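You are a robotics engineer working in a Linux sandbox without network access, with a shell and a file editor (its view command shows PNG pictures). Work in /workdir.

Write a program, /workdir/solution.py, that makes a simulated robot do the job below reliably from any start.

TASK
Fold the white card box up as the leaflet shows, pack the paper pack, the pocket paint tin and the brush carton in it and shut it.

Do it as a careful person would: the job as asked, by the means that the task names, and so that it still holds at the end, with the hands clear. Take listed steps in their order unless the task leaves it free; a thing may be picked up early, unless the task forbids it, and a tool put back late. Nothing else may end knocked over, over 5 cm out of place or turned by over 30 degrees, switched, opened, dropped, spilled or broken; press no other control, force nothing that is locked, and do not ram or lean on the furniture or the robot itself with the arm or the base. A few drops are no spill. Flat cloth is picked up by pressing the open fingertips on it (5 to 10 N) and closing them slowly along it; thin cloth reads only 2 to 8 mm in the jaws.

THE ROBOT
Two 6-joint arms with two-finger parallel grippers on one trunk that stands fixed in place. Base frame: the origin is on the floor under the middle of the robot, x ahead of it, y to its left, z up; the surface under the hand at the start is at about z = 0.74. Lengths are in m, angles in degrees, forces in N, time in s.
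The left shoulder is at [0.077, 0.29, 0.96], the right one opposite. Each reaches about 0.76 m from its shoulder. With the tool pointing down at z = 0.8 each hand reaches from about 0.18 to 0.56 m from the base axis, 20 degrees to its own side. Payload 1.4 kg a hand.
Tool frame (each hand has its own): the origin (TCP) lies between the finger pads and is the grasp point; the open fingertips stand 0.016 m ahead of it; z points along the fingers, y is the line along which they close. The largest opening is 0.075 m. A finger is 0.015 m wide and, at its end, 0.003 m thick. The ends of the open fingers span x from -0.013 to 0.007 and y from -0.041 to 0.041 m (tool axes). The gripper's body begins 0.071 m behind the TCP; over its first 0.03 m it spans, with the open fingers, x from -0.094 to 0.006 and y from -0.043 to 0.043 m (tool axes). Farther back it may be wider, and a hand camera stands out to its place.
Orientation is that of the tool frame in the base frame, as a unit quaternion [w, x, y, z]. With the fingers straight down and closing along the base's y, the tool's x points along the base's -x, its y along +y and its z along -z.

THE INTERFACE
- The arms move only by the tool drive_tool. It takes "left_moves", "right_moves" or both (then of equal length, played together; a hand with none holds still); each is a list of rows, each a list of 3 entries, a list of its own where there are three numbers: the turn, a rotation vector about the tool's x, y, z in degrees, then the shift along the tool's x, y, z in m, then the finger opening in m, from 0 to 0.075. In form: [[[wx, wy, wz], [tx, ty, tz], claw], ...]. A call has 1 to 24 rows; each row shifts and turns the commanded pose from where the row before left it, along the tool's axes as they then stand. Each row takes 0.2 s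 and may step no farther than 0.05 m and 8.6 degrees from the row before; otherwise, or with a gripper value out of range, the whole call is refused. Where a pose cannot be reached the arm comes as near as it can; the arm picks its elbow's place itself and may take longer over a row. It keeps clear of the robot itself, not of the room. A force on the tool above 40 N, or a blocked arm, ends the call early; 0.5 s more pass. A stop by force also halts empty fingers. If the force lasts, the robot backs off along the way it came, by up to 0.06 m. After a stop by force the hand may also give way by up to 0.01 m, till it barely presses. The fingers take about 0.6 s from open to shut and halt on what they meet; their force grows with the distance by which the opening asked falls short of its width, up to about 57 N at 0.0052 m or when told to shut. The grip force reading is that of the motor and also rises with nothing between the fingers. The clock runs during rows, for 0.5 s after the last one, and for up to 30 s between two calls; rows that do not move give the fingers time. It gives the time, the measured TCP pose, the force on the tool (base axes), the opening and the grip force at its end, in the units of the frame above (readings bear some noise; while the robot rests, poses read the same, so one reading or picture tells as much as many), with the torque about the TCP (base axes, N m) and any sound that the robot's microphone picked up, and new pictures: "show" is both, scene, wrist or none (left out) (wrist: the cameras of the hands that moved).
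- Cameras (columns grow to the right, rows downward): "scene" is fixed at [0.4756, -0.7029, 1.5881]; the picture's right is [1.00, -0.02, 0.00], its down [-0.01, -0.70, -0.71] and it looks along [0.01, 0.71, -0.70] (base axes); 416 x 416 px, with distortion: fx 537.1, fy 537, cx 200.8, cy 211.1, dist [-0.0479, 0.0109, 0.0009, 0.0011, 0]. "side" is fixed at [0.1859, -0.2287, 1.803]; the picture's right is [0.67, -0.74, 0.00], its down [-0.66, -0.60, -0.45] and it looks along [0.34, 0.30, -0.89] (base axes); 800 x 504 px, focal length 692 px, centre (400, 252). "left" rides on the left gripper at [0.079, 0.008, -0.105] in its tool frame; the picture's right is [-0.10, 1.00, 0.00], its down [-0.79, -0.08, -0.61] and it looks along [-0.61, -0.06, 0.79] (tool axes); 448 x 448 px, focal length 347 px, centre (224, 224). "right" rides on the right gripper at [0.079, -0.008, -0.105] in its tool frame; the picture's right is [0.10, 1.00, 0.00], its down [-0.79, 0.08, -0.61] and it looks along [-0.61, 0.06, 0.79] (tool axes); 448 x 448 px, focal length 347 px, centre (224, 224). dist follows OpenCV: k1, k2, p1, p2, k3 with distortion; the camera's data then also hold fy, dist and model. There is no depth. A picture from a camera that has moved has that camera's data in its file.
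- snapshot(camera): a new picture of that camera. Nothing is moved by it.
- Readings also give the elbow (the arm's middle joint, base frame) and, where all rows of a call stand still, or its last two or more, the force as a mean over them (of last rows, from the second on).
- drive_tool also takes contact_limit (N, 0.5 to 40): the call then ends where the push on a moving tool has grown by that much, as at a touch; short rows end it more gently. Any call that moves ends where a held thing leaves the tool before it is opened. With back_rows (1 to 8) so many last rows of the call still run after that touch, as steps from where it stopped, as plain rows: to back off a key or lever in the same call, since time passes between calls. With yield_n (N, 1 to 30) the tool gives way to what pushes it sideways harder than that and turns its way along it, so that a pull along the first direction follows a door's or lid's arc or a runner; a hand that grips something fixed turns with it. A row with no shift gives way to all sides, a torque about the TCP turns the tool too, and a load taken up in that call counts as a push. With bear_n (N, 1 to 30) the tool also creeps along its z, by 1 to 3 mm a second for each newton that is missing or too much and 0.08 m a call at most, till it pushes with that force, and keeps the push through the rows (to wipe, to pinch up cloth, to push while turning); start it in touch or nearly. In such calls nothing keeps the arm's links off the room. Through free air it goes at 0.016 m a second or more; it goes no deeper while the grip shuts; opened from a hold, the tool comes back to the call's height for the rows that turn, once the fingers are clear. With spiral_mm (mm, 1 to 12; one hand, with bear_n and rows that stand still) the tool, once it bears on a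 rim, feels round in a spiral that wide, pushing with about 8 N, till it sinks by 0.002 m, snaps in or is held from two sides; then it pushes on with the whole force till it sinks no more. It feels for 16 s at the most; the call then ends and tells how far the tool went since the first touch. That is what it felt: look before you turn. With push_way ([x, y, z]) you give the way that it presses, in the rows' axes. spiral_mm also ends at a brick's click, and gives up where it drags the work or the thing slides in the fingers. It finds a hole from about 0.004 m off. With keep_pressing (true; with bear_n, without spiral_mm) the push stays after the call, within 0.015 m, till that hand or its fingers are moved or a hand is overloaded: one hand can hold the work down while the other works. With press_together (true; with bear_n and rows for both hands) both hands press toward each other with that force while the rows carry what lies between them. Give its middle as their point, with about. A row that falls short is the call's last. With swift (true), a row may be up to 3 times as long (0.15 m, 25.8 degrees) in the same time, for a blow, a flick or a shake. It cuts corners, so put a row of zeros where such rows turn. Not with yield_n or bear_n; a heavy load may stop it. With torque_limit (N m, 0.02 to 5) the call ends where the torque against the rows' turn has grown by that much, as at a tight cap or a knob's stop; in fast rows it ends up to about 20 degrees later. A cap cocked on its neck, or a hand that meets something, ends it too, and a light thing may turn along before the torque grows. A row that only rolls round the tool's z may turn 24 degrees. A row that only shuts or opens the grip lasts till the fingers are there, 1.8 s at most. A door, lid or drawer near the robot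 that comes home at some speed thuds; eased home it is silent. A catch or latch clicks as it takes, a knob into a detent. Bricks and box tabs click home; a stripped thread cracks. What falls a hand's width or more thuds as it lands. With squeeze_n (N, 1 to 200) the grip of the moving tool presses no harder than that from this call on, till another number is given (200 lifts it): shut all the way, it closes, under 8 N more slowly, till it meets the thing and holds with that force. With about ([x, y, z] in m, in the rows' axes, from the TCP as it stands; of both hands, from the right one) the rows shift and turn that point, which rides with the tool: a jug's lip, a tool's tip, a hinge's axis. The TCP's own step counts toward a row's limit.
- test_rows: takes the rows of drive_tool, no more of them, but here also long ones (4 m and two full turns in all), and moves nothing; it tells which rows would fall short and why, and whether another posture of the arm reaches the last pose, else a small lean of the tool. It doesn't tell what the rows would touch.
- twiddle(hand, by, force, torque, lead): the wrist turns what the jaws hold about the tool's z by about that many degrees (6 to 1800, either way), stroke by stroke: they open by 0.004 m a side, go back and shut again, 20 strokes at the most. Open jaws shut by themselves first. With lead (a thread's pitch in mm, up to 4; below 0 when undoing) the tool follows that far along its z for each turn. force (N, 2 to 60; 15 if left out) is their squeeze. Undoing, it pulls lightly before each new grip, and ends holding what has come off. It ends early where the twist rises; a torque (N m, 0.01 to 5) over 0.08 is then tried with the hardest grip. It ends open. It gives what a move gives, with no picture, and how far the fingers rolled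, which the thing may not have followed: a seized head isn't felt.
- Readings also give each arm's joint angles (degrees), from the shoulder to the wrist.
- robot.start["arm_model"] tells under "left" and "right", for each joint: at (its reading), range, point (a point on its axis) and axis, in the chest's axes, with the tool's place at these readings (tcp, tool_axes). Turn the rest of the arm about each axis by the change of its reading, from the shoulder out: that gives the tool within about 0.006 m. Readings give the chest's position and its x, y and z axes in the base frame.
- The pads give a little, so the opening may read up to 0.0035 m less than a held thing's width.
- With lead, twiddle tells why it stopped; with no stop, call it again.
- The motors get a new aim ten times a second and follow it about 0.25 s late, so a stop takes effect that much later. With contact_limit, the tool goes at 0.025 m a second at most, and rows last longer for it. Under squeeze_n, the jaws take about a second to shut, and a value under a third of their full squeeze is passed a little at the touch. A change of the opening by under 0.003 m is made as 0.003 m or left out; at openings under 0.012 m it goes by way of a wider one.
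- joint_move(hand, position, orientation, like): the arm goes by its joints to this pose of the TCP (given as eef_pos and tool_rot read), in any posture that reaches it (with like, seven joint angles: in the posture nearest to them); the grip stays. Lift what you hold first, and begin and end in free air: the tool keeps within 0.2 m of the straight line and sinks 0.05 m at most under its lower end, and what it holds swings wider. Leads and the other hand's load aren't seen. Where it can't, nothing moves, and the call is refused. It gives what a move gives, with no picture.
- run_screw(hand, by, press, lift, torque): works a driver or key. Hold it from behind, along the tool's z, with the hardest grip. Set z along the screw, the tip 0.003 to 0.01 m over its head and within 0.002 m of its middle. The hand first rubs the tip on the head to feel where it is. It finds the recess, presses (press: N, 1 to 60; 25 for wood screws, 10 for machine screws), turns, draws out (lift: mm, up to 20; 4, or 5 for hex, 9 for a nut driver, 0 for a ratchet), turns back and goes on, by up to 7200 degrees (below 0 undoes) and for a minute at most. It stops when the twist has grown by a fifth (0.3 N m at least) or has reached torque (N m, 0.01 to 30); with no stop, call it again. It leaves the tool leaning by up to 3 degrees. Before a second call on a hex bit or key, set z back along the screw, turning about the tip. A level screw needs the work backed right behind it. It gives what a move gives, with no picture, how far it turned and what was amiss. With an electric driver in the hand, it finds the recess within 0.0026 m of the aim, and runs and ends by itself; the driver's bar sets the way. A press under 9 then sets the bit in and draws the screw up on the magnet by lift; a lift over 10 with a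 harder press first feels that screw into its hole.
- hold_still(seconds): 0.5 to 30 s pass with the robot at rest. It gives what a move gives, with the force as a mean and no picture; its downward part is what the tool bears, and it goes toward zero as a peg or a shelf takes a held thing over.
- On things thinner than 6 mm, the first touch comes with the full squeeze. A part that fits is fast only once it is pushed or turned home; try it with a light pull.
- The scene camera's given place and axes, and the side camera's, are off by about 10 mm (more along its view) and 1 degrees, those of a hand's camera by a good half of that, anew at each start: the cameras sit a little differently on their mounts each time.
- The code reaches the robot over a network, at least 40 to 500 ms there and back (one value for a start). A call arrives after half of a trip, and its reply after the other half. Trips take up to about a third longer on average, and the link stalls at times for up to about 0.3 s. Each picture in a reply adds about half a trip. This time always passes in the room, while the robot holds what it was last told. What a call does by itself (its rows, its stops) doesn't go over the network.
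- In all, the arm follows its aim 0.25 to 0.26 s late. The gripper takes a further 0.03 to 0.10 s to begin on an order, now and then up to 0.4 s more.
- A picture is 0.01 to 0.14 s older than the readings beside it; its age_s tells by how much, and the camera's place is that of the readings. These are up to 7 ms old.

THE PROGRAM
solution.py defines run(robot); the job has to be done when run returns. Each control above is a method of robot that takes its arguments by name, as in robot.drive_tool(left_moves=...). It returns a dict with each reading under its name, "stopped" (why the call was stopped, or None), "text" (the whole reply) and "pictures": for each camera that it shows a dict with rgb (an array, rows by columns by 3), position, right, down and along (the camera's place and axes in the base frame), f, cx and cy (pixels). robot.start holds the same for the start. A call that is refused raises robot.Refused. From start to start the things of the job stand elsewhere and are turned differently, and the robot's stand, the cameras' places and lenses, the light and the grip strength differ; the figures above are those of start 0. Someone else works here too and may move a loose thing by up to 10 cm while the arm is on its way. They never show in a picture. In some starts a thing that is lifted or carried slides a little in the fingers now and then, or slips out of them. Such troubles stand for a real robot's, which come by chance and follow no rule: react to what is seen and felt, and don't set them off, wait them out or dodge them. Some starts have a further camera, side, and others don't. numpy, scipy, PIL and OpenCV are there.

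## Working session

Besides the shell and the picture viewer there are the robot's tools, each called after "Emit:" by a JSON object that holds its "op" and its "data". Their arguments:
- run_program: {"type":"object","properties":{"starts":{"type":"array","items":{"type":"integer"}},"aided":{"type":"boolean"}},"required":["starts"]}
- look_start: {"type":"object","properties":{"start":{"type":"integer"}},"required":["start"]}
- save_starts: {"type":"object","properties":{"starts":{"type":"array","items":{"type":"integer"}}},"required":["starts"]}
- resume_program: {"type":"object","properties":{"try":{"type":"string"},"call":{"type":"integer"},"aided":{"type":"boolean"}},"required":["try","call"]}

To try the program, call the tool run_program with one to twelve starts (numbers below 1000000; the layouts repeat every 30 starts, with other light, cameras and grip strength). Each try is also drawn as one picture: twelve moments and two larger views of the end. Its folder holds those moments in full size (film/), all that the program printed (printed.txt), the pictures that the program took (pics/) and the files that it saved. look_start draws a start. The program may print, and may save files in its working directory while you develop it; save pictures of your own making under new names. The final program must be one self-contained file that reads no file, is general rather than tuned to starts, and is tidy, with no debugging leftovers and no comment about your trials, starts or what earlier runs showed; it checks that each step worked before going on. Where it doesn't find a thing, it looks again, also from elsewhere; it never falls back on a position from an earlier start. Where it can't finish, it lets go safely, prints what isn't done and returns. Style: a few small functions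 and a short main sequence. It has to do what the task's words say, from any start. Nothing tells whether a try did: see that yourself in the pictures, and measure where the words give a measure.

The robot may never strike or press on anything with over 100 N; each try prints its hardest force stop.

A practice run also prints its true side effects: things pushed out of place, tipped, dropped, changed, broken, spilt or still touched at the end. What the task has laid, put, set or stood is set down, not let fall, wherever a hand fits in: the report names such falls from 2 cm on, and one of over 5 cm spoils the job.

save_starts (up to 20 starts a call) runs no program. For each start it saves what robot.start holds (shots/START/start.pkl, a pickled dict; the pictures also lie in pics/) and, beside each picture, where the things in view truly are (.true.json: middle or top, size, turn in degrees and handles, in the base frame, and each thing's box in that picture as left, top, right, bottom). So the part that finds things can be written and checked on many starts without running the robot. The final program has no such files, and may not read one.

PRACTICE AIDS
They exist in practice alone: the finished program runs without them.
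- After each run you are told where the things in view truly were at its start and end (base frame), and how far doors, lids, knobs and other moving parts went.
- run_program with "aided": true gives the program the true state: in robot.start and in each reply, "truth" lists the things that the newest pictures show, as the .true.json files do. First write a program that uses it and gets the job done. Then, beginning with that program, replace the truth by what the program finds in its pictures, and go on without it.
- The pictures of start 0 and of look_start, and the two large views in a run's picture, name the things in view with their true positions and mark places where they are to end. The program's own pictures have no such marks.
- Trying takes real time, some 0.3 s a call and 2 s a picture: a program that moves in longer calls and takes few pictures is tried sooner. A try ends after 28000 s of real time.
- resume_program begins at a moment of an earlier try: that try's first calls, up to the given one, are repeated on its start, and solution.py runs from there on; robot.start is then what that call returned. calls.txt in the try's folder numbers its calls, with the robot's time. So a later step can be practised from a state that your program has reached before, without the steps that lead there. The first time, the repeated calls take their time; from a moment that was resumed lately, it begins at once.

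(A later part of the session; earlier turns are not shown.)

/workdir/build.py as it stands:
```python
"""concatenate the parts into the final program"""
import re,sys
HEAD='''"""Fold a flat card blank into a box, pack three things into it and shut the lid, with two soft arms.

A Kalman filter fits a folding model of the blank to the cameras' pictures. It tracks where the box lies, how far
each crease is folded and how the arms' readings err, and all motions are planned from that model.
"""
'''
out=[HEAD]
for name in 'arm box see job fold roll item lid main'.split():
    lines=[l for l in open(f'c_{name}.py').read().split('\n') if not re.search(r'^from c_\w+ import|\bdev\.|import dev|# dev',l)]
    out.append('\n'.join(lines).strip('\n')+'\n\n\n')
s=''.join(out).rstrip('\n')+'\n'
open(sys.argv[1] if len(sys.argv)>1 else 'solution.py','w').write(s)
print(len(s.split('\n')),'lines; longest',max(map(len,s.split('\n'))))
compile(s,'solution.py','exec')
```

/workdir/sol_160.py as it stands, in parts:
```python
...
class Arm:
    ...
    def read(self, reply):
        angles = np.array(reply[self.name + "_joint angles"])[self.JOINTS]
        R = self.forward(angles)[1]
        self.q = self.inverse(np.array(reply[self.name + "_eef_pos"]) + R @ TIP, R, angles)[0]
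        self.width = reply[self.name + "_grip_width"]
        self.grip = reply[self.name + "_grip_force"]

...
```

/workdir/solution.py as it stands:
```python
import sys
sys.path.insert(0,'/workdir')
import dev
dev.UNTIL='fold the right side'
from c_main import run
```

```bash
cd /workdir && python3 build.py && cp solution.py sol_162.py && diff sol_160.py solution.py; python3 -c "import ast;ast.parse(open('solution.py').read())"; grep -n -i "dev\b\|open(\|pickle\|truth" solution.py | head
```

```text
1949 lines; longest 132
900c900,901
<             "right": [((0.42, -0.14), 15), ((0.31, -0.2), 0), ((0.58, -0.14), 35), ((0.48, -0.32), 20)]}
---
>             "right": [((0.42, -0.14), 15), ((0.31, -0.2), 0), ((0.58, -0.14), 35), ((0.48, -0.32), 20),
>                       ((0.37, -0.27), 0), ((0.27, -0.23), -12), ((0.3, -0.12), -8)]}
```

Emit:
{"op": "run_program", "data": {"starts": [364,372,373,374,375,376,377,378,379,380,381,382]}}

```text
start 364: the program ran to its end; ended at 1441 s after 704 calls; force stops 1, the hardest at 40 N; side effects: none; picture: runs/162_start364/film.png
truly, at the start (base frame, m): white card box middle [0.435, 0.203, 0.741], turned 10.0 degrees; paper pack middle [0.315, -0.061, 0.748], turned -128.0 degrees; white card box inside top [0.435, 0.205, 0.743], turned 10.0 degrees; pocket paint tin middle [0.247, -0.206, 0.749], turned -55.0 degrees; brush carton middle [0.45, -0.212, 0.748], turned -170.0 degrees; white card box left side middle [0.325, 0.184, 0.741], turned to 0.0 degrees (shut 90.0, open 0.0); white card box left front ear middle [0.342, 0.083, 0.741], turned to -0.0 degrees (shut 90.0, open 0.0); white card box left back ear middle [0.309, 0.284, 0.741], turned to 0.0 degrees (shut 90.0,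 open 0.0); white card box front wall middle [0.452, 0.102, 0.741], turned to -0.0 degrees (shut 90.0, open 0.0); white card box back wall middle [0.419, 0.303, 0.741], turned to -0.0 degrees (shut 90.0, open 0.0); white card box wall top middle [0.457, 0.074, 0.741], turned to -0.0 degrees (shut 90.0, open 0.0); white card box inner wall middle [0.462, 0.047, 0.741], turned to 0.0 degrees (shut 90.0, open 0.0); white card box right side middle [0.546, 0.221, 0.741], turned to 0.0 degrees (shut 90.0, open 0.0); white card box left lid wing middle [0.302, 0.385, 0.741], turned to 0.0 degrees (shut 90.0, open 0.0); white card box right front ear middle [0.562, 0.12, 0.741], turned to -0.0 degrees (shut 90.0, open 0.0); white card box lid middle [0.403, 0.398, 0.741], turned to 0.0 degrees (shut 90.0, open 0.0)
truly, at the end (base frame, m): white card box middle [0.412, 0.162, 0.741], turned -1.0 degrees; pocket paint tin middle [0.391, 0.134, 0.752], turned -1.0 degrees; brush carton middle [0.462, 0.159, 0.751], turned 89.0 degrees; brass thumb nut middle [0.269, 0.65, 0.746], turned -90.0 degrees; white page block middle [0.434, 0.616, 0.801], turned 0.0 degrees; brass thumb nut middle [0.269, 0.71, 0.746], turned -90.0 degrees; blue divider middle [0.44, 0.661, 0.801], turned 0.0 degrees; white card box left back ear middle [0.355, 0.237, 0.767], turned to 89.4 degrees (shut 90.0, open 0.0); brown page block middle [0.434, 0.704, 0.801], turned 0.0 degrees; slotted block middle [0.434, 0.66, 0.753], turned -90.0 degrees; white card box back wall middle [0.414, 0.24, 0.767], turned to 87.6 degrees (shut 90.0, open 0.0); white card box left lid wing middle [0.329, 0.169, 0.77], turned to 88.0 degrees (shut 90.0, open 0.0); white card box left side middle [0.325, 0.164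, 0.767], turned to 89.7 degrees (shut 90.0, open 0.0); white card box lid middle [0.412, 0.169, 0.789], turned to 94.2 degrees (shut 90.0, open 0.0); white card box right back ear middle [0.472, 0.234, 0.767], turned to 89.4 degrees (shut 90.0, open 0.0)
truly, parts that move: white card box left side turns from 90 (shut) to 0 (open) degrees: 0 at the start, 0 to 135.4 on the way, 89.7 at the end; white card box left front ear turns from 90 (shut) to 0 (open) degrees: -0 at the start, -2.1 to 154.6 on the way, 89.6 at the end; white card box left back ear turns from 90 (shut) to 0 (open) degrees: 0 at the start, -2.1 to 160 on the way, 89.4 at the end; white card box front wall turns from 90 (shut) to 0 (open) degrees: -0 at the start, -0.4 to 91.4 on the way, 89.5 at the end; white card box back wall turns from 90 (shut) to 0 (open) degrees: -0 at the start, -1.3 to 90.5 on the way, 87.6 at the end; white card box wall top turns from 90 (shut) to 0 (open) degrees: -0 at the start, -0.1 to 93.8 on the way, 93.5 at the end; white card box inner wall turns from 90 (shut) to 0 (open) degrees: 0 at the start, 0 to 123.1 on the way, 86.7 at the end; white card box right side turns from 90 (shut) to 0 (open) degrees: 0 at the start, 0 to 140.4 on the way, 89.7 at the end
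The box is folded, packed and shut.

start 372: the program ran to its end; ended at 1239 s after 617 calls; force stops 0; side effects: none; picture: runs/162_start372/film.png
truly, at the start (base frame, m): white card box middle [0.342, 0.115, 0.741], turned -3.0 degrees; paper pack middle [0.318, -0.156, 0.748], turned 8.0 degrees; white card box inside top [0.342, 0.117, 0.743], turned -3.0 degrees; pocket paint tin middle [0.545, -0.07, 0.749], turned -37.0 degrees; brush carton middle [0.428, -0.21, 0.748], turned 120.0 degrees; white card box left side middle [0.23, 0.121, 0.741], turned to 0.0 degrees (shut 90.0, open 0.0); white card box back wall middle [0.347, 0.217, 0.741], turned to -0.0 degrees (shut 90.0, open 0.0); white card box left back ear middle [0.236, 0.222, 0.741], turned to 0.0 degrees (shut 90.0, open 0.0); white card box inner wall middle [0.334, -0.043, 0.741], turned to -0.0 degrees (shut 90.0, open 0.0); white card box front wall middle [0.337, 0.014, 0.741], turned to -0.0 degrees (shut 90.0, open 0.0); white card box left front ear middle [0.226, 0.018, 0.741], turned to -0.0 degrees (shut 90.0, open 0.0); white card box wall top middle [0.336, -0.015, 0.741], turned to -0.0 degrees (shut 90.0, open 0.0); white card box right side middle [0.454, 0.11, 0.741], turned to 0.0 degrees (shut 90.0, open 0.0); white card box right back ear middle [0.458, 0.211, 0.741], turned to 0.0 degrees (shut 90.0, open 0.0); white card box right front ear middle [0.448, 0.007, 0.741], turned to -0.0 degrees (shut 90.0, open 0.0); white card box lid middle [0.352, 0.313, 0.741], turned to 0.0 degrees (shut 90.0, open 0.0)
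truly, at the end (base frame, m): white card box middle [0.412, 0.153, 0.741], turned 2.0 degrees; paper pack middle [0.389, 0.188, 0.751], turned 2.0 degrees; pocket paint tin middle [0.394, 0.125, 0.752], turned 3.0 degrees; brush carton middle [0.463, 0.156, 0.751], turned 92.0 degrees; brass thumb nut middle [0.269, 0.65, 0.746], turned -90.0 degrees; white page block middle [0.434, 0.616, 0.801], turned 0.0 degrees; blue divider middle [0.44, 0.661, 0.801], turned 0.0 degrees; white card box left back ear middle [0.351, 0.225, 0.767], turned to 89.4 degrees (shut 90.0, open 0.0); brown page block middle [0.434, 0.704, 0.801], turned 0.0 degrees; slotted block middle [0.434, 0.66, 0.753], turned -90.0 degrees; white card box back wall middle [0.409, 0.231, 0.767], turned to 87.5 degrees (shut 90.0, open 0.0); white card box left lid wing middle [0.33, 0.155, 0.771], turned to 89.4 degrees (shut 90.0, open 0.0); white card box left side middle [0.326, 0.15, 0.767], turned to 89.7 degrees (shut 90.0, open 0.0); white card box right back ear middle [0.468, 0.229, 0.767], turned to 89.4 degrees (shut 90.0, open 0.0); white card box lid middle [0.412, 0.16, 0.79], turned to 93.5 degrees (shut 90.0, open 0.0)
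truly, parts that move: white card box left side turns from 90 (shut) to 0 (open) degrees: 0 at the start, 0 to 137.9 on the way, 89.7 at the end; white card box back wall turns from 90 (shut) to 0 (open) degrees: -0 at the start, -1.5 to 90.5 on the way, 87.5 at the end; white card box left back ear turns from 90 (shut) to 0 (open) degrees: 0 at the start, -7 to 159.9 on the way, 89.4 at the end; white card box inner wall turns from 90 (shut) to 0 (open) degrees: -0 at the start, -0 to 123.8 on the way, 91.3 at the end; white card box front wall turns from 90 (shut) to 0 (open) degrees: -0 at the start, -0.7 to 90.7 on the way, 89.4 at the end; white card box left front ear turns from 90 (shut) to 0 (open) degrees: -0 at the start, -7 to 154.2 on the way, 89.6 at the end; white card box wall top turns from 90 (shut) to 0 (open) degrees: -0 at the start, -0.1 to 88.6 on the way, 87.8 at the end; white card box right side turns from 90 (shut) to 0 (open) degrees: 0 at the start, 0 to 140.9 on the way, 89.7 at the end
The box is folded, packed and shut.

start 373: the program ran to its end; ended at 1418 s after 668 calls; force stops 0; side effects: none; picture: runs/162_start373/film.png
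truly, at the start (base frame, m): white card box middle [0.427, 0.237, 0.741], turned -1.0 degrees; paper pack middle [0.522, -0.031, 0.748], turned 60.0 degrees; white card box inside top [0.427, 0.239, 0.743], turned -1.0 degrees; pocket paint tin middle [0.375, -0.078, 0.749], turned -45.0 degrees; brush carton middle [0.656, -0.029, 0.748], turned 82.0 degrees; white card box left side middle [0.315, 0.239, 0.741], turned to 0.0 degrees (shut 90.0, open 0.0); white card box left back ear middle [0.316, 0.34, 0.741], turned to 0.0 degrees (shut 90.0, open 0.0); white card box left front ear middle [0.314, 0.136, 0.741], turned to -0.0 degrees (shut 90.0, open 0.0); white card box back wall middle [0.428, 0.339, 0.741], turned to -0.0 degrees (shut 90.0, open 0.0); white card box front wall middle [0.426, 0.136, 0.741], turned to -0.0 degrees (shut 90.0, open 0.0); white card box wall top middle [0.425, 0.107, 0.741], turned to -0.0 degrees (shut 90.0, open 0.0); white card box left lid wing middle [0.327, 0.44, 0.741], turned to 0.0 degrees (shut 90.0, open 0.0); white card box inner wall middle [0.425, 0.079, 0.741], turned to -0.0 degrees (shut 90.0, open 0.0); white card box lid middle [0.429, 0.436, 0.741], turned to 0.0 degrees (shut 90.0, open 0.0); white card box right side middle [0.538, 0.236, 0.741], turned to 0.0 degrees (shut 90.0, open 0.0); white card box right back ear middle [0.539, 0.338, 0.741], turned to 0.0 degrees (shut 90.0, open 0.0)
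truly, at the end (base frame, m): white card box middle [0.409, 0.159, 0.741], turned 0.0 degrees; paper pack middle [0.387, 0.195, 0.751], turned 0.0 degrees; white card box inside top [0.409, 0.161, 0.743], turned 0.0 degrees; pocket paint tin middle [0.386, 0.134, 0.752], turned 1.0 degrees; brush carton middle [0.455, 0.165, 0.751], turned -90.0 degrees; white card box left back ear middle [0.35, 0.232, 0.767], turned to 89.5 degrees (shut 90.0, open 0.0); white card box back wall middle [0.409, 0.236, 0.767], turned to 89.2 degrees (shut 90.0, open 0.0); brass thumb nut middle [0.369, 0.75, 0.746], turned -90.0 degrees; white card box left lid wing middle [0.326, 0.162, 0.769], turned to 87.9 degrees (shut 90.0, open 0.0); white card box left side middle [0.322, 0.159, 0.767], turned to 89.5 degrees (shut 90.0, open 0.0); white card box right back ear middle [0.468, 0.233, 0.767], turned to 89.5 degrees (shut 90.0, open 0.0); white card box lid middle [0.409, 0.165, 0.788], turned to 93.3 degrees (shut 90.0, open 0.0); brass thumb nut middle [0.369, 0.81, 0.746], turned -90.0 degrees; white page block middle [0.534, 0.716, 0.801], turned 0.0 degrees
truly, parts that move: white card box left side turns from 90 (shut) to 0 (open) degrees: 0 at the start, 0 to 136.4 on the way, 89.5 at the end; white card box left back ear turns from 90 (shut) to 0 (open) degrees: 0 at the start, -3.8 to 160.3 on the way, 89.5 at the end; white card box left front ear turns from 90 (shut) to 0 (open) degrees: -0 at the start, -3.8 to 153.4 on the way, 89.6 at the end; white card box back wall turns from 90 (shut) to 0 (open) degrees: -0 at the start, -1.6 to 90.5 on the way, 89.2 at the end; white card box front wall turns from 90 (shut) to 0 (open) degrees: -0 at the start, -0.7 to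 91.1 on the way, 89.5 at the end; white card box wall top turns from 90 (shut) to 0 (open) degrees: -0 at the start, -0.1 to 92.4 on the way, 92.1 at the end; white card box left lid wing turns from 90 (shut) to 0 (open) degrees: 0 at the start, 0 to 151.8 on the way, 87.9 at the end; white card box inner wall turns from 90 (shut) to 0 (open) degrees: -0 at the start, -0 to 123.5 on the way, 88.2 at the end
The box is folded, packed and shut.

start 374: the program ran to its end; ended at 1171 s after 618 calls; force stops 0; side effects: none; picture: runs/162_start374/film.png
truly, at the start (base frame, m): white card box middle [0.503, 0.072, 0.741], turned 23.0 degrees; paper pack middle [0.725, -0.119, 0.748], turned -118.0 degrees; white card box inside top [0.503, 0.074, 0.743], turned 23.0 degrees; pocket paint tin middle [0.46, -0.169, 0.749], turned 161.0 degrees; brush carton middle [0.605, -0.227, 0.748], turned 26.0 degrees; white card box left back ear middle [0.362, 0.123, 0.741], turned to 0.0 degrees (shut 90.0, open 0.0); white card box left front ear middle [0.44, -0.065, 0.741], turned to -0.0 degrees (shut 90.0, open 0.0); white card box left lid wing middle [0.333, 0.219, 0.741], turned to 0.0 degrees (shut 90.0, open 0.0); white card box left side middle [0.4, 0.029, 0.741], turned to 0.0 degrees (shut 90.0, open 0.0); white card box back wall middle [0.464, 0.166, 0.741], turned to -0.0 degrees (shut 90.0, open 0.0); white card box lid middle [0.427, 0.255, 0.741], turned to -0.0 degrees (shut 90.0, open 0.0); white card box inner wall middle [0.564, -0.073, 0.741], turned to -0.0 degrees (shut 90.0, open 0.0); white card box wall top middle [0.554, -0.048, 0.741], turned to -0.0 degrees (shut 90.0, open 0.0); white card box front wall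 middle [0.543, -0.022, 0.741], turned to -0.0 degrees (shut 90.0, open 0.0); white card box lid flap middle [0.392, 0.34, 0.741], turned to 0.0 degrees (shut 90.0, open 0.0); white card box right lid wing middle [0.519, 0.297, 0.741], turned to 0.0 degrees (shut 90.0, open 0.0)
truly, at the end (base frame, m): white card box middle [0.412, 0.154, 0.741], turned 1.0 degrees; paper pack middle [0.388, 0.19, 0.751], turned -180.0 degrees; pocket paint tin middle [0.389, 0.129, 0.752], turned -179.0 degrees; brush carton middle [0.462, 0.159, 0.751], turned -90.0 degrees; brass thumb nut middle [0.419, 0.6, 0.746], turned -90.0 degrees; white card box left back ear middle [0.353, 0.227, 0.767], turned to 89.4 degrees (shut 90.0, open 0.0); brass thumb nut middle [0.419, 0.66, 0.746], turned -90.0 degrees; white card box back wall middle [0.411, 0.232, 0.767], turned to 87.6 degrees (shut 90.0, open 0.0); white card box left side middle [0.326, 0.153, 0.767], turned to 89.5 degrees (shut 90.0, open 0.0); white card box right back ear middle [0.47, 0.229, 0.767], turned to 89.4 degrees (shut 90.0, open 0.0); white page block middle [0.584, 0.566, 0.801], turned 0.0 degrees; white card box lid middle [0.412, 0.161, 0.79], turned to 93.9 degrees (shut 90.0, open 0.0); blue divider middle [0.59, 0.611, 0.801], turned 0.0 degrees; brown page block middle [0.584, 0.654, 0.801], turned 0.0 degrees
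truly, parts that move: white card box left back ear turns from 90 (shut) to 0 (open) degrees: 0 at the start, -4.6 to 160 on the way, 89.4 at the end; white card box left front ear turns from 90 (shut) to 0 (open) degrees: -0 at the start, -4.6 to 154.2 on the way, 89.6 at the end; white card box left lid wing turns from 90 (shut) to 0 (open) degrees: 0 at the start, 0 to 154.7 on the way, 87.9 at the end; white card box left side turns from 90 (shut) to 0 (open) degrees: 0 at the start, 0 to 136.8 on the way, 89.5 at the end; white card box back wall turns from 90 (shut) to 0 (open) degrees: -0 at the start, -1.4 to 90.5 on the way, 87.6 at the end; white card box lid turns from 90 (shut) to 0 (open) degrees: -0 at the start, -1 to 94 on the way, 93.9 at the end; white card box inner wall turns from 90 (shut) to 0 (open) degrees: -0 at the start, -0 to 122.3 on the way, 87.9 at the end; white card box wall top turns from 90 (shut) to 0 (open) degrees: -0 at the start, -0.1 to 92.6 on the way, 91.3 at the end
The box is folded, packed and shut.

start 375: the program ran to its end; ended at 1396 s after 617 calls; force stops 0; side effects: none; picture: runs/162_start375/film.png
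truly, at the start (base frame, m): white card box middle [0.421, 0.217, 0.741], turned 12.0 degrees; paper pack middle [0.533, -0.022, 0.748], turned 112.0 degrees; white card box inside top [0.421, 0.218, 0.743], turned 12.0 degrees; pocket paint tin middle [0.349, -0.106, 0.749], turned 116.0 degrees; brush carton middle [0.568, -0.179, 0.748], turned -114.0 degrees; white card box left side middle [0.312, 0.193, 0.741], turned to 0.0 degrees (shut 90.0, open 0.0); white card box back wall middle [0.4, 0.316, 0.741], turned to -0.0 degrees (shut 90.0, open 0.0); white card box front wall middle [0.443, 0.117, 0.741], turned to -0.0 degrees (shut 90.0, open 0.0); white card box left back ear middle [0.291, 0.292, 0.741], turned to 0.0 degrees (shut 90.0, open 0.0); white card box left front ear middle [0.334, 0.093, 0.741], turned to -0.0 degrees (shut 90.0, open 0.0); white card box wall top middle [0.449, 0.089, 0.741], turned to -0.0 degrees (shut 90.0, open 0.0); white card box right side middle [0.53, 0.24, 0.741], turned to 0.0 degrees (shut 90.0, open 0.0); white card box inner wall middle [0.455, 0.062, 0.741], turned to -0.0 degrees (shut 90.0, open 0.0); white card box right back ear middle [0.509, 0.339, 0.741], turned to 0.0 degrees (shut 90.0, open 0.0); white card box right front ear middle [0.552, 0.14, 0.741], turned to -0.0 degrees (shut 90.0, open 0.0); white card box lid middle [0.379, 0.41, 0.741], turned to -0.0 degrees (shut 90.0, open 0.0)
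truly, at the end (base frame, m): white card box middle [0.397, 0.155, 0.741], turned 1.0 degrees; paper pack middle [0.376, 0.189, 0.751], turned 1.0 degrees; pocket paint tin middle [0.376, 0.126, 0.752], turned 1.0 degrees; brush carton middle [0.447, 0.159, 0.751], turned 91.0 degrees; white card box left back ear middle [0.337, 0.227, 0.767], turned to 89.4 degrees (shut 90.0, open 0.0); white card box back wall middle [0.396, 0.232, 0.767], turned to 87.6 degrees (shut 90.0, open 0.0); white card box left lid wing middle [0.315, 0.158, 0.77], turned to 87.9 degrees (shut 90.0, open 0.0); white card box left side middle [0.311, 0.153, 0.767], turned to 89.5 degrees (shut 90.0, open 0.0); brass thumb nut middle [0.369, 0.75, 0.746], turned -90.0 degrees; white card box right back ear middle [0.455, 0.229, 0.767], turned to 89.4 degrees (shut 90.0, open 0.0); white card box lid middle [0.397, 0.162, 0.79], turned to 93.9 degrees (shut 90.0, open 0.0); brass thumb nut middle [0.369, 0.81, 0.746], turned -90.0 degrees
truly, parts that move: white card box left side turns from 90 (shut) to 0 (open) degrees: 0 at the start, 0 to 139.1 on the way, 89.5 at the end; white card box back wall turns from 90 (shut) to 0 (open) degrees: -0 at the start, -1.3 to 90.5 on the way, 87.6 at the end; white card box front wall turns from 90 (shut) to 0 (open) degrees: -0 at the start, -0.4 to 91.3 on the way, 89.5 at the end; white card box left back ear turns from 90 (shut) to 0 (open) degrees: 0 at the start, -9.4 to 160 on the way, 89.4 at the end; white card box left front ear turns from 90 (shut) to 0 (open) degrees: -0 at the start, -9.4 to 154.2 on the way, 89.6 at the end; white card box wall top turns from 90 (shut) to 0 (open) degrees: -0 at the start, -0.2 to 92.4 on the way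, 92.1 at the end; white card box right side turns from 90 (shut) to 0 (open) degrees: 0 at the start, 0 to 139.1 on the way, 89.6 at the end; white card box inner wall turns from 90 (shut) to 0 (open) degrees: -0 at the start, -0 to 124 on the way, 88.1 at the end
The box is folded, packed and shut.

start 376: the program ran to its end; ended at 1243 s after 651 calls; force stops 0; side effects: none; picture: runs/162_start376/film.png
truly, at the start (base frame, m): white card box middle [0.461, 0.295, 0.741], turned -6.0 degrees; paper pack middle [0.568, 0.052, 0.748], turned 112.0 degrees; white card box inside top [0.461, 0.296, 0.743], turned -6.0 degrees; pocket paint tin middle [0.41, -0.063, 0.749], turned 175.0 degrees; brush carton middle [0.525, -0.169, 0.748], turned -87.0 degrees; white card box left front ear middle [0.34, 0.204, 0.741], turned to -0.0 degrees (shut 90.0, open 0.0); white card box left side middle [0.35, 0.306, 0.741], turned to 0.0 degrees (shut 90.0, open 0.0); white card box front wall middle [0.451, 0.193, 0.741], turned to -0.0 degrees (shut 90.0, open 0.0); white card box wall top middle [0.448, 0.165, 0.741], turned to -0.0 degrees (shut 90.0, open 0.0); white card box inner wall middle [0.445, 0.137, 0.741], turned to 0.0 degrees (shut 90.0, open 0.0); white card box left back ear middle [0.36, 0.407, 0.741], turned to 0.0 degrees (shut 90.0, open 0.0); white card box right front ear middle [0.562, 0.182, 0.741], turned to -0.0 degrees (shut 90.0, open 0.0); white card box back wall middle [0.471, 0.396, 0.741], turned to -0.0 degrees (shut 90.0, open 0.0); white card box right side middle [0.572, 0.284, 0.741], turned to 0.0 degrees (shut 90.0, open 0.0); white card box right back ear middle [0.582, 0.384, 0.741], turned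 to 0.0 degrees (shut 90.0, open 0.0); white card box left lid wing middle [0.38, 0.505, 0.741], turned to 0.0 degrees (shut 90.0, open 0.0)
truly, at the end (base frame, m): white card box middle [0.422, 0.15, 0.741], turned 0.0 degrees; paper pack middle [0.4, 0.186, 0.751], turned -1.0 degrees; white card box inside top [0.422, 0.152, 0.743], turned 0.0 degrees; pocket paint tin middle [0.397, 0.124, 0.752], turned 180.0 degrees; brush carton middle [0.469, 0.154, 0.751], turned 90.0 degrees; white card box left back ear middle [0.363, 0.224, 0.767], turned to 89.5 degrees (shut 90.0, open 0.0); white card box back wall middle [0.422, 0.227, 0.767], turned to 88.8 degrees (shut 90.0, open 0.0); white card box left lid wing middle [0.339, 0.154, 0.769], turned to 87.9 degrees (shut 90.0, open 0.0); white page block middle [0.484, 0.716, 0.801], turned 0.0 degrees; white card box left side middle [0.335, 0.15, 0.767], turned to 89.6 degrees (shut 90.0, open 0.0); white card box right back ear middle [0.481, 0.224, 0.767], turned to 89.5 degrees (shut 90.0, open 0.0); white card box lid middle [0.422, 0.156, 0.788], turned to 93.7 degrees (shut 90.0, open 0.0); blue divider middle [0.49, 0.761, 0.801], turned 0.0 degrees
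truly, parts that move: white card box left front ear turns from 90 (shut) to 0 (open) degrees: -0 at the start, -2 to 154.2 on the way, 89.6 at the end; white card box left side turns from 90 (shut) to 0 (open) degrees: 0 at the start, 0 to 135.4 on the way, 89.6 at the end; white card box front wall turns from 90 (shut) to 0 (open) degrees: -0 at the start, -1.2 to 91 on the way, 89.5 at the end; white card box wall top turns from 90 (shut) to 0 (open) degrees: -0 at the start, -0.1 to 92.5 on the way, 92.2 at the end; white card box inner wall turns from 90 (shut) to 0 (open) degrees: 0 at the start, 0 to 123.5 on the way, 87.9 at the end; white card box left back ear turns from 90 (shut) to 0 (open) degrees: 0 at the start, -2 to 160.3 on the way, 89.5 at the end; white card box right front ear turns from 90 (shut) to 0 (open) degrees: -0 at the start, -15.8 to 153.3 on the way, 89.6 at the end; white card box back wall turns from 90 (shut) to 0 (open) degrees: -0 at the start, -1.3 to 90.5 on the way, 88.8 at the end
The box is folded, packed and shut.

start 377: the program ran to its end; ended at 392 s after 235 calls; force stops 0; side effects: none; picture: runs/162_start377/film.png
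truly, at the start (base frame, m): white card box middle [0.52, 0.152, 0.741], turned 15.0 degrees; paper pack middle [0.694, -0.084, 0.748], turned -22.0 degrees; white card box inside top [0.52, 0.153, 0.743], turned 15.0 degrees; pocket paint tin middle [0.362, -0.041, 0.749], turned 110.0 degrees; brush carton middle [0.5, -0.11, 0.748], turned -145.0 degrees; white card box left side middle [0.412, 0.123, 0.741], turned to 0.0 degrees (shut 90.0, open 0.0); white card box left back ear middle [0.386, 0.221, 0.741], turned to 0.0 degrees (shut 90.0, open 0.0); white card box left front ear middle [0.439, 0.024, 0.741], turned to -0.0 degrees (shut 90.0, open 0.0); white card box left lid wing middle [0.371, 0.32, 0.741], turned to 0.0 degrees (shut 90.0, open 0.0); white card box back wall middle [0.494, 0.25, 0.741], turned to -0.0 degrees (shut 90.0, open 0.0); white card box front wall middle [0.546, 0.053, 0.741], turned to -0.0 degrees (shut 90.0, open 0.0); white card box inner wall middle [0.561, -0.001, 0.741], turned to 0.0 degrees (shut 90.0, open 0.0); white card box wall top middle [0.554, 0.026, 0.741], turned to -0.0 degrees (shut 90.0, open 0.0); white card box lid middle [0.469, 0.343, 0.741], turned to 0.0 degrees (shut 90.0, open 0.0); white card box right side middle [0.628, 0.18, 0.741], turned to 0.0 degrees (shut 90.0, open 0.0); white card box right back ear middle [0.602, 0.278, 0.741], turned to 0.0 degrees (shut 90.0, open 0.0)
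truly, at the end (base frame, m): white card box middle [0.511, 0.144, 0.742], turned 15.0 degrees; paper pack middle [0.694, -0.084, 0.748], turned -22.0 degrees; white card box inside top [0.511, 0.145, 0.743], turned 15.0 degrees; pocket paint tin middle [0.362, -0.041, 0.749], turned 110.0 degrees; brush carton middle [0.5, -0.11, 0.748], turned -145.0 degrees; white card box left lid wing middle [0.362, 0.313, 0.742], turned to 0.0 degrees (shut 90.0, open 0.0); white card box lid flap middle [0.437, 0.424, 0.741], turned to 0.0 degrees (shut 90.0, open 0.0); white card box lid middle [0.461, 0.336, 0.741], turned to 0.0 degrees (shut 90.0, open 0.0); brass thumb nut middle [0.369, 0.7, 0.746], turned -90.0 degrees; white card box left back ear middle [0.378, 0.213, 0.742], turned to -0.0 degrees (shut 90.0, open 0.0); brass thumb nut middle [0.369, 0.76, 0.746], turned -90.0 degrees; white card box back wall middle [0.485, 0.242, 0.741], turned to -0.0 degrees (shut 90.0, open 0.0); white page block middle [0.534, 0.666, 0.801], turned 0.0 degrees; white card box right lid wing middle [0.557, 0.364, 0.742], turned to 0.0 degrees (shut 90.0, open 0.0)
truly, parts that move: white card box left side turns from 90 (shut) to 0 (open) degrees: 0 at the start, 0 to 0 on the way, 0 at the end; white card box left back ear turns from 90 (shut) to 0 (open) degrees: 0 at the start, 0 to 0.1 on the way, -0 at the end; white card box left front ear turns from 90 (shut) to 0 (open) degrees: -0 at the start, -0 to -0 on the way, 0 at the end; white card box left lid wing turns from 90 (shut) to 0 (open) degrees: 0 at the start, 0 to 0 on the way, 0 at the end; white card box back wall turns from 90 (shut) to 0 (open) degrees: -0 at the start, -0 to -0 on the way, -0 at the end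; white card box front wall turns from 90 (shut) to 0 (open) degrees: -0 at the start, -0 to -0 on the way, -0 at the end; white card box inner wall turns from 90 (shut) to 0 (open) degrees: 0 at the start, 0 to 0 on the way, 0 at the end; white card box wall top turns from 90 (shut) to 0 (open) degrees: -0 at the start, -0 to -0 on the way, 0 at the end
Trouble: the left side does not come up
Trouble: the left side does not come up
Trouble: the left side does not come up
Not done: make room for folding, fold the right side, fold the left side, fold the left back ear, fold the right back ear, fold the right front ear, fold the left front ear, crease the inner wall, roll in the front wall, fold the wings and flap, pack the paper pack, pack the paint tin, pack the brush carton, shut the box, press the front edge home

start 378: the program ran to its end; ended at 1349 s after 697 calls; force stops 1, the hardest at 40 N; side effects: none; picture: runs/162_start378/film.png
truly, at the start (base frame, m): white card box middle [0.425, 0.081, 0.741], turned 0.0 degrees; paper pack middle [0.293, -0.107, 0.748], turned 147.0 degrees; white card box inside top [0.425, 0.083, 0.743], turned 0.0 degrees; pocket paint tin middle [0.311, -0.222, 0.749], turned -162.0 degrees; brush carton middle [0.585, -0.137, 0.748], turned -134.0 degrees; white card box inner wall middle [0.425, -0.077, 0.741], turned to -0.0 degrees (shut 90.0, open 0.0); white card box left side middle [0.313, 0.081, 0.741], turned to 0.0 degrees (shut 90.0, open 0.0); white card box left back ear middle [0.313, 0.182, 0.741], turned to 0.0 degrees (shut 90.0, open 0.0); white card box wall top middle [0.425, -0.049, 0.741], turned to -0.0 degrees (shut 90.0, open 0.0); white card box left front ear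 middle [0.313, -0.021, 0.741], turned to -0.0 degrees (shut 90.0, open 0.0); white card box front wall middle [0.425, -0.02, 0.741], turned to -0.0 degrees (shut 90.0, open 0.0); white card box back wall middle [0.424, 0.183, 0.741], turned to -0.0 degrees (shut 90.0, open 0.0); white card box left lid wing middle [0.323, 0.283, 0.741], turned to 0.0 degrees (shut 90.0, open 0.0); white card box lid middle [0.424, 0.28, 0.741], turned to 0.0 degrees (shut 90.0, open 0.0); white card box right front ear middle [0.536, -0.021, 0.741], turned to -0.0 degrees (shut 90.0, open 0.0); white card box right side middle [0.536, 0.082, 0.741], turned to 0.0 degrees (shut 90.0, open 0.0)
truly, at the end (base frame, m): white card box middle [0.42, 0.159, 0.741], turned 0.0 degrees; paper pack middle [0.396, 0.193, 0.751], turned -180.0 degrees; pocket paint tin middle [0.398, 0.134, 0.752], turned -179.0 degrees; brush carton middle [0.47, 0.16, 0.751], turned 91.0 degrees; brass thumb nut middle [0.319, 0.7, 0.746], turned -90.0 degrees; white card box left back ear middle [0.362, 0.233, 0.767], turned to 89.5 degrees (shut 90.0, open 0.0); white page block middle [0.484, 0.666, 0.801], turned 0.0 degrees; white card box back wall middle [0.42, 0.237, 0.767], turned to 87.6 degrees (shut 90.0, open 0.0); white card box left lid wing middle [0.337, 0.164, 0.77], turned to 87.9 degrees (shut 90.0, open 0.0); white card box left side middle [0.333, 0.16, 0.767], turned to 89.8 degrees (shut 90.0, open 0.0); blue divider middle [0.49, 0.711, 0.801], turned 0.0 degrees; white card box lid middle [0.42, 0.166, 0.79], turned to 94.0 degrees (shut 90.0, open 0.0); white card box right back ear middle [0.479, 0.232, 0.767], turned to 89.7 degrees (shut 90.0, open 0.0); slotted block middle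 [0.484, 0.71, 0.753], turned -90.0 degrees; brown page block middle [0.484, 0.754, 0.801], turned 0.0 degrees
truly, parts that move: white card box inner wall turns from 90 (shut) to 0 (open) degrees: -0 at the start, -0 to 123.6 on the way, 86.7 at the end; white card box left side turns from 90 (shut) to 0 (open) degrees: 0 at the start, 0 to 134.8 on the way, 89.8 at the end; white card box left back ear turns from 90 (shut) to 0 (open) degrees: 0 at the start, -1.2 to 160 on the way, 89.5 at the end; white card box wall top turns from 90 (shut) to 0 (open) degrees: -0 at the start, -9.4 to 93.9 on the way, 93.5 at the end; white card box left front ear turns from 90 (shut) to 0 (open) degrees: -0 at the start, -1.2 to 154.2 on the way, 89.6 at the end; white card box front wall turns from 90 (shut) to 0 (open) degrees: -0 at the start, -2.1 to 91 on the way, 89.5 at the end; white card box back wall turns from 90 (shut) to 0 (open) degrees: -0 at the start, -1.3 to 90.5 on the way, 87.6 at the end; white card box left lid wing turns from 90 (shut) to 0 (open) degrees: 0 at the start, 0 to 154.6 on the way, 87.9 at the end
Trouble: the inner wall did not roll in
The box is folded, packed and shut.

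start 379: the program ran to its end; ended at 1358 s after 627 calls; force stops 0; side effects: none; picture: runs/162_start379/film.png
truly, at the start (base frame, m): white card box middle [0.344, 0.161, 0.741], turned 6.0 degrees; paper pack middle [0.638, -0.14, 0.748], turned -94.0 degrees; white card box inside top [0.344, 0.163, 0.743], turned 6.0 degrees; pocket paint tin middle [0.47, -0.087, 0.749], turned -112.0 degrees; brush carton middle [0.314, -0.107, 0.748], turned 122.0 degrees; white card box back wall middle [0.334, 0.263, 0.741], turned to -0.0 degrees (shut 90.0, open 0.0); white card box right side middle [0.455, 0.173, 0.741], turned to -0.0 degrees (shut 90.0, open 0.0); white card box right back ear middle [0.445, 0.274, 0.741], turned to 0.0 degrees (shut 90.0, open 0.0); white card box front wall middle [0.355, 0.06, 0.741], turned to -0.0 degrees (shut 90.0, open 0.0); white card box right front ear middle [0.466, 0.071, 0.741], turned to -0.0 degrees (shut 90.0, open 0.0); white card box lid middle [0.324, 0.359, 0.741], turned to -0.0 degrees (shut 90.0, open 0.0); white card box left side middle [0.233, 0.15, 0.741], turned to -0.0 degrees (shut 90.0, open 0.0); white card box left back ear middle [0.223, 0.25, 0.741], turned to 0.0 degrees (shut 90.0, open 0.0); white card box right lid wing middle [0.424, 0.372, 0.741], turned to 0.0 degrees (shut 90.0, open 0.0); white card box wall top middle [0.358, 0.032, 0.741], turned to -0.0 degrees (shut 90.0, open 0.0); white card box inner wall middle [0.361, 0.004, 0.741], turned to -0.0 degrees (shut 90.0, open 0.0)
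truly, at the end (base frame, m): white card box middle [0.413, 0.159, 0.741], turned -1.0 degrees; paper pack middle [0.395, 0.194, 0.751], turned 179.0 degrees; pocket paint tin middle [0.391, 0.135, 0.752], turned 179.0 degrees; brush carton middle [0.463, 0.163, 0.751], turned -91.0 degrees; brass thumb nut middle [0.319, 0.7, 0.746], turned -90.0 degrees; white card box left back ear middle [0.355, 0.233, 0.767], turned to 89.6 degrees (shut 90.0, open 0.0); white card box back wall middle [0.414, 0.236, 0.767], turned to 87.7 degrees (shut 90.0, open 0.0); white page block middle [0.484, 0.666, 0.801], turned 0.0 degrees; brass thumb nut middle [0.319, 0.76, 0.746], turned -90.0 degrees; white card box left lid wing middle [0.33, 0.164, 0.769], turned to 87.9 degrees (shut 90.0, open 0.0); white card box left side middle [0.326, 0.16, 0.767], turned to 89.7 degrees (shut 90.0, open 0.0); blue divider middle [0.49, 0.711, 0.801], turned 0.0 degrees; white card box lid middle [0.413, 0.166, 0.788], turned to 94.9 degrees (shut 90.0, open 0.0); white card box right back ear middle [0.472, 0.231, 0.767], turned to 89.4 degrees (shut 90.0, open 0.0); slotted block middle [0.484, 0.71, 0.753], turned -90.0 degrees; brown page block middle [0.484, 0.754, 0.801], turned 0.0 degrees
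truly, parts that move: white card box back wall turns from 90 (shut) to 0 (open) degrees: -0 at the start, -1.3 to 90.6 on the way, 87.7 at the end; white card box right side turns from 90 (shut) to 0 (open) degrees: -0 at the start, -0 to 140.2 on the way, 89.7 at the end; white card box right back ear turns from 90 (shut) to 0 (open) degrees: 0 at the start, -11.8 to 166 on the way, 89.4 at the end; white card box front wall turns from 90 (shut) to 0 (open) degrees: -0 at the start, -2.3 to 91.4 on the way, 89.5 at the end; white card box right front ear turns from 90 (shut) to 0 (open) degrees: -0 at the start, -11.8 to 153 on the way, 89.6 at the end; white card box lid turns from 90 (shut) to 0 (open) degrees: -0 at the start, -3.9 to 94.9 on the way, 94.9 at the end; white card box left side turns from 90 (shut) to 0 (open) degrees: -0 at the start, -0 to 134.5 on the way, 89.7 at the end; white card box left back ear turns from 90 (shut) to 0 (open) degrees: 0 at the start, -0.6 to 160.7 on the way, 89.6 at the end
The box is folded, packed and shut.

start 380: the program ran to its end; ended at 1359 s after 683 calls; force stops 0; side effects: none; picture: runs/162_start380/film.png
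truly, at the start (base frame, m): white card box middle [0.508, 0.093, 0.741], turned 24.0 degrees; paper pack middle [0.612, -0.276, 0.748], turned -148.0 degrees; white card box inside top [0.508, 0.094, 0.743], turned 24.0 degrees; pocket paint tin middle [0.476, -0.137, 0.749], turned 144.0 degrees; brush carton middle [0.649, -0.147, 0.748], turned 102.0 degrees; white card box left back ear middle [0.366, 0.14, 0.741], turned to 0.0 degrees (shut 90.0, open 0.0); white card box left lid wing middle [0.335, 0.236, 0.741], turned to 0.0 degrees (shut 90.0, open 0.0); white card box left side middle [0.406, 0.048, 0.741], turned to 0.0 degrees (shut 90.0, open 0.0); white card box back wall middle [0.467, 0.186, 0.741], turned to -0.0 degrees (shut 90.0, open 0.0); white card box lid middle [0.429, 0.274, 0.741], turned to -0.0 degrees (shut 90.0, open 0.0); white card box left front ear middle [0.448, -0.046, 0.741], turned to -0.0 degrees (shut 90.0, open 0.0); white card box lid flap middle [0.391, 0.358, 0.741], turned to 0.0 degrees (shut 90.0, open 0.0); white card box front wall middle [0.549, -0.001, 0.741], turned to -0.0 degrees (shut 90.0, open 0.0); white card box right back ear middle [0.57, 0.23, 0.741], turned to 0.0 degrees (shut 90.0, open 0.0); white card box right lid wing middle [0.52, 0.318, 0.741], turned to 0.0 degrees (shut 90.0, open 0.0); white card box wall top middle [0.561, -0.027, 0.741], turned to -0.0 degrees (shut 90.0, open 0.0)
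truly, at the end (base frame, m): white card box middle [0.415, 0.147, 0.741], turned 4.0 degrees; paper pack middle [0.391, 0.181, 0.751], turned -176.0 degrees; white card box inside top [0.415, 0.149, 0.743], turned 4.0 degrees; pocket paint tin middle [0.397, 0.12, 0.752], turned -176.0 degrees; brush carton middle [0.464, 0.152, 0.751], turned -87.0 degrees; brass thumb nut middle [0.419, 0.65, 0.746], turned -90.0 degrees; white card box left back ear middle [0.352, 0.216, 0.767], turned to 89.4 degrees (shut 90.0, open 0.0); white card box back wall middle [0.41, 0.224, 0.767], turned to 87.6 degrees (shut 90.0, open 0.0); brass thumb nut middle [0.419, 0.71, 0.746], turned -90.0 degrees; white card box left lid wing middle [0.333, 0.146, 0.77], turned to 89.9 degrees (shut 90.0, open 0.0); white card box left side middle [0.329, 0.141, 0.767], turned to 89.7 degrees (shut 90.0, open 0.0); white card box right back ear middle [0.469, 0.224, 0.767], turned to 89.5 degrees (shut 90.0, open 0.0); white card box lid middle [0.415, 0.154, 0.789], turned to 94.5 degrees (shut 90.0, open 0.0); white page block middle [0.584, 0.616, 0.801], turned 0.0 degrees
truly, parts that move: white card box left back ear turns from 90 (shut) to 0 (open) degrees: 0 at the start, -6.1 to 160 on the way, 89.4 at the end; white card box left lid wing turns from 90 (shut) to 0 (open) degrees: 0 at the start, 0 to 156.1 on the way, 89.9 at the end; white card box left side turns from 90 (shut) to 0 (open) degrees: 0 at the start, 0 to 137.5 on the way, 89.7 at the end; white card box back wall turns from 90 (shut) to 0 (open) degrees: -0 at the start, -1.1 to 90.5 on the way, 87.6 at the end; white card box lid turns from 90 (shut) to 0 (open) degrees: -0 at the start, -1.1 to 95 on the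 way, 94.5 at the end; white card box left front ear turns from 90 (shut) to 0 (open) degrees: -0 at the start, -6.1 to 154.1 on the way, 89.6 at the end; white card box lid flap turns from 90 (shut) to 0 (open) degrees: 0 at the start, 0 to 120 on the way, 83.9 at the end; white card box front wall turns from 90 (shut) to 0 (open) degrees: -0 at the start, -2.3 to 92.4 on the way, 89.5 at the end
Trouble: the front wall does not come up
The box is folded, packed and shut.

start 381: the program ran to its end; ended at 1318 s after 606 calls; force stops 0; side effects: none; picture: runs/162_start381/film.png
truly, at the start (base frame, m): white card box middle [0.487, 0.139, 0.741], turned -24.0 degrees; paper pack middle [0.445, -0.105, 0.748], turned -115.0 degrees; white card box inside top [0.488, 0.14, 0.743], turned -24.0 degrees; pocket paint tin middle [0.484, -0.224, 0.749], turned -152.0 degrees; brush carton middle [0.341, -0.138, 0.748], turned 56.0 degrees; white card box left side middle [0.385, 0.184, 0.741], turned to 0.0 degrees (shut 90.0, open 0.0); white card box left front ear middle [0.344, 0.09, 0.741], turned to -0.0 degrees (shut 90.0, open 0.0); white card box left back ear middle [0.426, 0.276, 0.741], turned to 0.0 degrees (shut 90.0, open 0.0); white card box front wall middle [0.446, 0.046, 0.741], turned to -0.0 degrees (shut 90.0, open 0.0); white card box wall top middle [0.434, 0.02, 0.741], turned to -0.0 degrees (shut 90.0, open 0.0); white card box back wall middle [0.528, 0.232, 0.741], turned to -0.0 degrees (shut 90.0, open 0.0); white card box inner wall middle [0.423, -0.006, 0.741], turned to 0.0 degrees (shut 90.0, open 0.0); white card box left lid wing middle [0.476, 0.364, 0.741], turned to 0.0 degrees (shut 90.0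, open 0.0); white card box right side middle [0.589, 0.094, 0.741], turned to 0.0 degrees (shut 90.0, open 0.0); white card box lid middle [0.567, 0.32, 0.741], turned to 0.0 degrees (shut 90.0, open 0.0); white card box right front ear middle [0.548, 0.0, 0.741], turned to -0.0 degrees (shut 90.0, open 0.0)
truly, at the end (base frame, m): white card box middle [0.404, 0.154, 0.741], turned 1.0 degrees; paper pack middle [0.38, 0.19, 0.751], turned -179.0 degrees; pocket paint tin middle [0.381, 0.128, 0.752], turned -179.0 degrees; brush carton middle [0.454, 0.159, 0.751], turned -89.0 degrees; white card box left back ear middle [0.345, 0.227, 0.767], turned to 89.4 degrees (shut 90.0, open 0.0); white card box back wall middle [0.403, 0.232, 0.767], turned to 87.5 degrees (shut 90.0, open 0.0); white card box left lid wing middle [0.321, 0.157, 0.771], turned to 87.9 degrees (shut 90.0, open 0.0); white card box left side middle [0.318, 0.153, 0.767], turned to 89.5 degrees (shut 90.0, open 0.0); white page block middle [0.534, 0.616, 0.801], turned 0.0 degrees; white card box right back ear middle [0.462, 0.229, 0.767], turned to 89.4 degrees (shut 90.0, open 0.0); white card box lid middle [0.404, 0.161, 0.791], turned to 93.2 degrees (shut 90.0, open 0.0); blue divider middle [0.54, 0.661, 0.801], turned 0.0 degrees; brown page block middle [0.534, 0.704, 0.801], turned 0.0 degrees; slotted block middle [0.534, 0.66, 0.753], turned -90.0 degrees
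truly, parts that move: white card box left side turns from 90 (shut) to 0 (open) degrees: 0 at the start, 0 to 136 on the way, 89.5 at the end; white card box left front ear turns from 90 (shut) to 0 (open) degrees: -0 at the start, -3 to 153.9 on the way, 89.6 at the end; white card box left back ear turns from 90 (shut) to 0 (open) degrees: 0 at the start, -3 to 160.4 on the way, 89.4 at the end; white card box front wall turns from 90 (shut) to 0 (open) degrees: -0 at the start, -2.8 to 91.3 on the way, 89.5 at the end; white card box wall top turns from 90 (shut) to 0 (open) degrees: -0 at the start, -0.1 to 92.8 on the way, 92.2 at the end; white card box back wall turns from 90 (shut) to 0 (open) degrees: -0 at the start, -1.2 to 90.5 on the way, 87.5 at the end; white card box inner wall turns from 90 (shut) to 0 (open) degrees: 0 at the start, 0 to 123.6 on the way, 87.7 at the end; white card box left lid wing turns from 90 (shut) to 0 (open) degrees: 0 at the start, 0 to 154 on the way, 87.9 at the end
The box is folded, packed and shut.

start 382: the program ran to its end; ended at 2161 s after 1093 calls; force stops 1, the hardest at 40 N; side effects: none; picture: runs/162_start382/film.png
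truly, at the start (base frame, m): white card box middle [0.505, 0.028, 0.741], turned 20.0 degrees; paper pack middle [0.567, -0.235, 0.748], turned -63.0 degrees; white card box inside top [0.504, 0.03, 0.743], turned 20.0 degrees; pocket paint tin middle [0.429, -0.227, 0.749], turned 159.0 degrees; brush carton middle [0.698, -0.277, 0.748], turned 180.0 degrees; white card box left back ear middle [0.366, 0.086, 0.741], turned to 0.0 degrees (shut 90.0, open 0.0); white card box left side middle [0.399, -0.009, 0.741], turned to 0.0 degrees (shut 90.0, open 0.0); white card box left lid wing middle [0.342, 0.184, 0.741], turned to 0.0 degrees (shut 90.0, open 0.0); white card box left front ear middle [0.434, -0.106, 0.741], turned to -0.0 degrees (shut 90.0, open 0.0); white card box back wall middle [0.47, 0.124, 0.741], turned to -0.0 degrees (shut 90.0, open 0.0); white card box lid middle [0.438, 0.215, 0.741], turned to 0.0 degrees (shut 90.0, open 0.0); white card box inner wall middle [0.558, -0.121, 0.741], turned to 0.0 degrees (shut 90.0, open 0.0); white card box wall top middle [0.548, -0.095, 0.741], turned to -0.0 degrees (shut 90.0, open 0.0); white card box front wall middle [0.539, -0.068, 0.741], turned to -0.0 degrees (shut 90.0, open 0.0); white card box lid flap middle [0.407, 0.301, 0.741], turned to 0.0 degrees (shut 90.0, open 0.0); white card box right back ear middle [0.576, 0.161, 0.741], turned to 0.0 degrees (shut 90.0, open 0.0)
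truly, at the end (base frame, m): white card box middle [0.417, 0.185, 0.741], turned -5.0 degrees; paper pack middle [0.399, 0.222, 0.751], turned -4.0 degrees; white card box inside top [0.417, 0.187, 0.743], turned -5.0 degrees; pocket paint tin middle [0.393, 0.162, 0.752], turned 175.0 degrees; brush carton middle [0.797, -0.291, 0.748], turned 179.0 degrees; white card box left lid wing middle [0.35, 0.392, 0.761], turned to 85.6 degrees (shut 90.0, open 0.0); white card box lid flap middle [0.439, 0.464, 0.759], turned to 59.3 degrees (shut 90.0, open 0.0); white card box left back ear middle [0.364, 0.266, 0.767], turned to 83.8 degrees (shut 90.0, open 0.0); white card box lid middle [0.433, 0.382, 0.741], turned to -0.0 degrees (shut 90.0, open 0.0); white card box left side middle [0.33, 0.192, 0.767], turned to 88.8 degrees (shut 90.0, open 0.0); white card box back wall middle [0.425, 0.286, 0.741], turned to 0.0 degrees (shut 90.0, open 0.0); white card box right lid wing middle [0.514, 0.379, 0.761], turned to 92.3 degrees (shut 90.0, open 0.0); white card box right back ear middle [0.482, 0.253, 0.767], turned to 90.3 degrees (shut 90.0, open 0.0); white page block middle [0.584, 0.566, 0.801], turned 0.0 degrees; white card box left front ear middle [0.354, 0.116, 0.767], turned to 89.6 degrees (shut 90.0, open 0.0); white card box wall top middle [0.411, 0.112, 0.792], turned to 83.0 degrees (shut 90.0, open 0.0)
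truly, parts that move: white card box left back ear turns from 90 (shut) to 0 (open) degrees: 0 at the start, -3.1 to 160.8 on the way, 83.8 at the end; white card box left side turns from 90 (shut) to 0 (open) degrees: 0 at the start, 0 to 136 on the way, 88.8 at the end; white card box left lid wing turns from 90 (shut) to 0 (open) degrees: 0 at the start, 0 to 152.4 on the way, 85.6 at the end; white card box left front ear turns from 90 (shut) to 0 (open) degrees: -0 at the start, -3.1 to 153.6 on the way, 89.6 at the end; white card box back wall turns from 90 (shut) to 0 (open) degrees: -0 at the start, -1.2 to 2.4 on the way, 0 at the end; white card box lid turns from 90 (shut) to 0 (open) degrees: 0 at the start, -0.9 to 1.1 on the way, -0 at the end; white card box inner wall turns from 90 (shut) to 0 (open) degrees: 0 at the start, 0 to 123.5 on the way, 96.1 at the end; white card box wall top turns from 90 (shut) to 0 (open) degrees: -0 at the start, -0.1 to 85.8 on the way, 83 at the end
Trouble: the brush carton does not get to its place
Trouble: the brush carton does not get to its place
Trouble: the brush carton does not get to its place
Not done: pack the brush carton, shut the box, press the front edge home
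```

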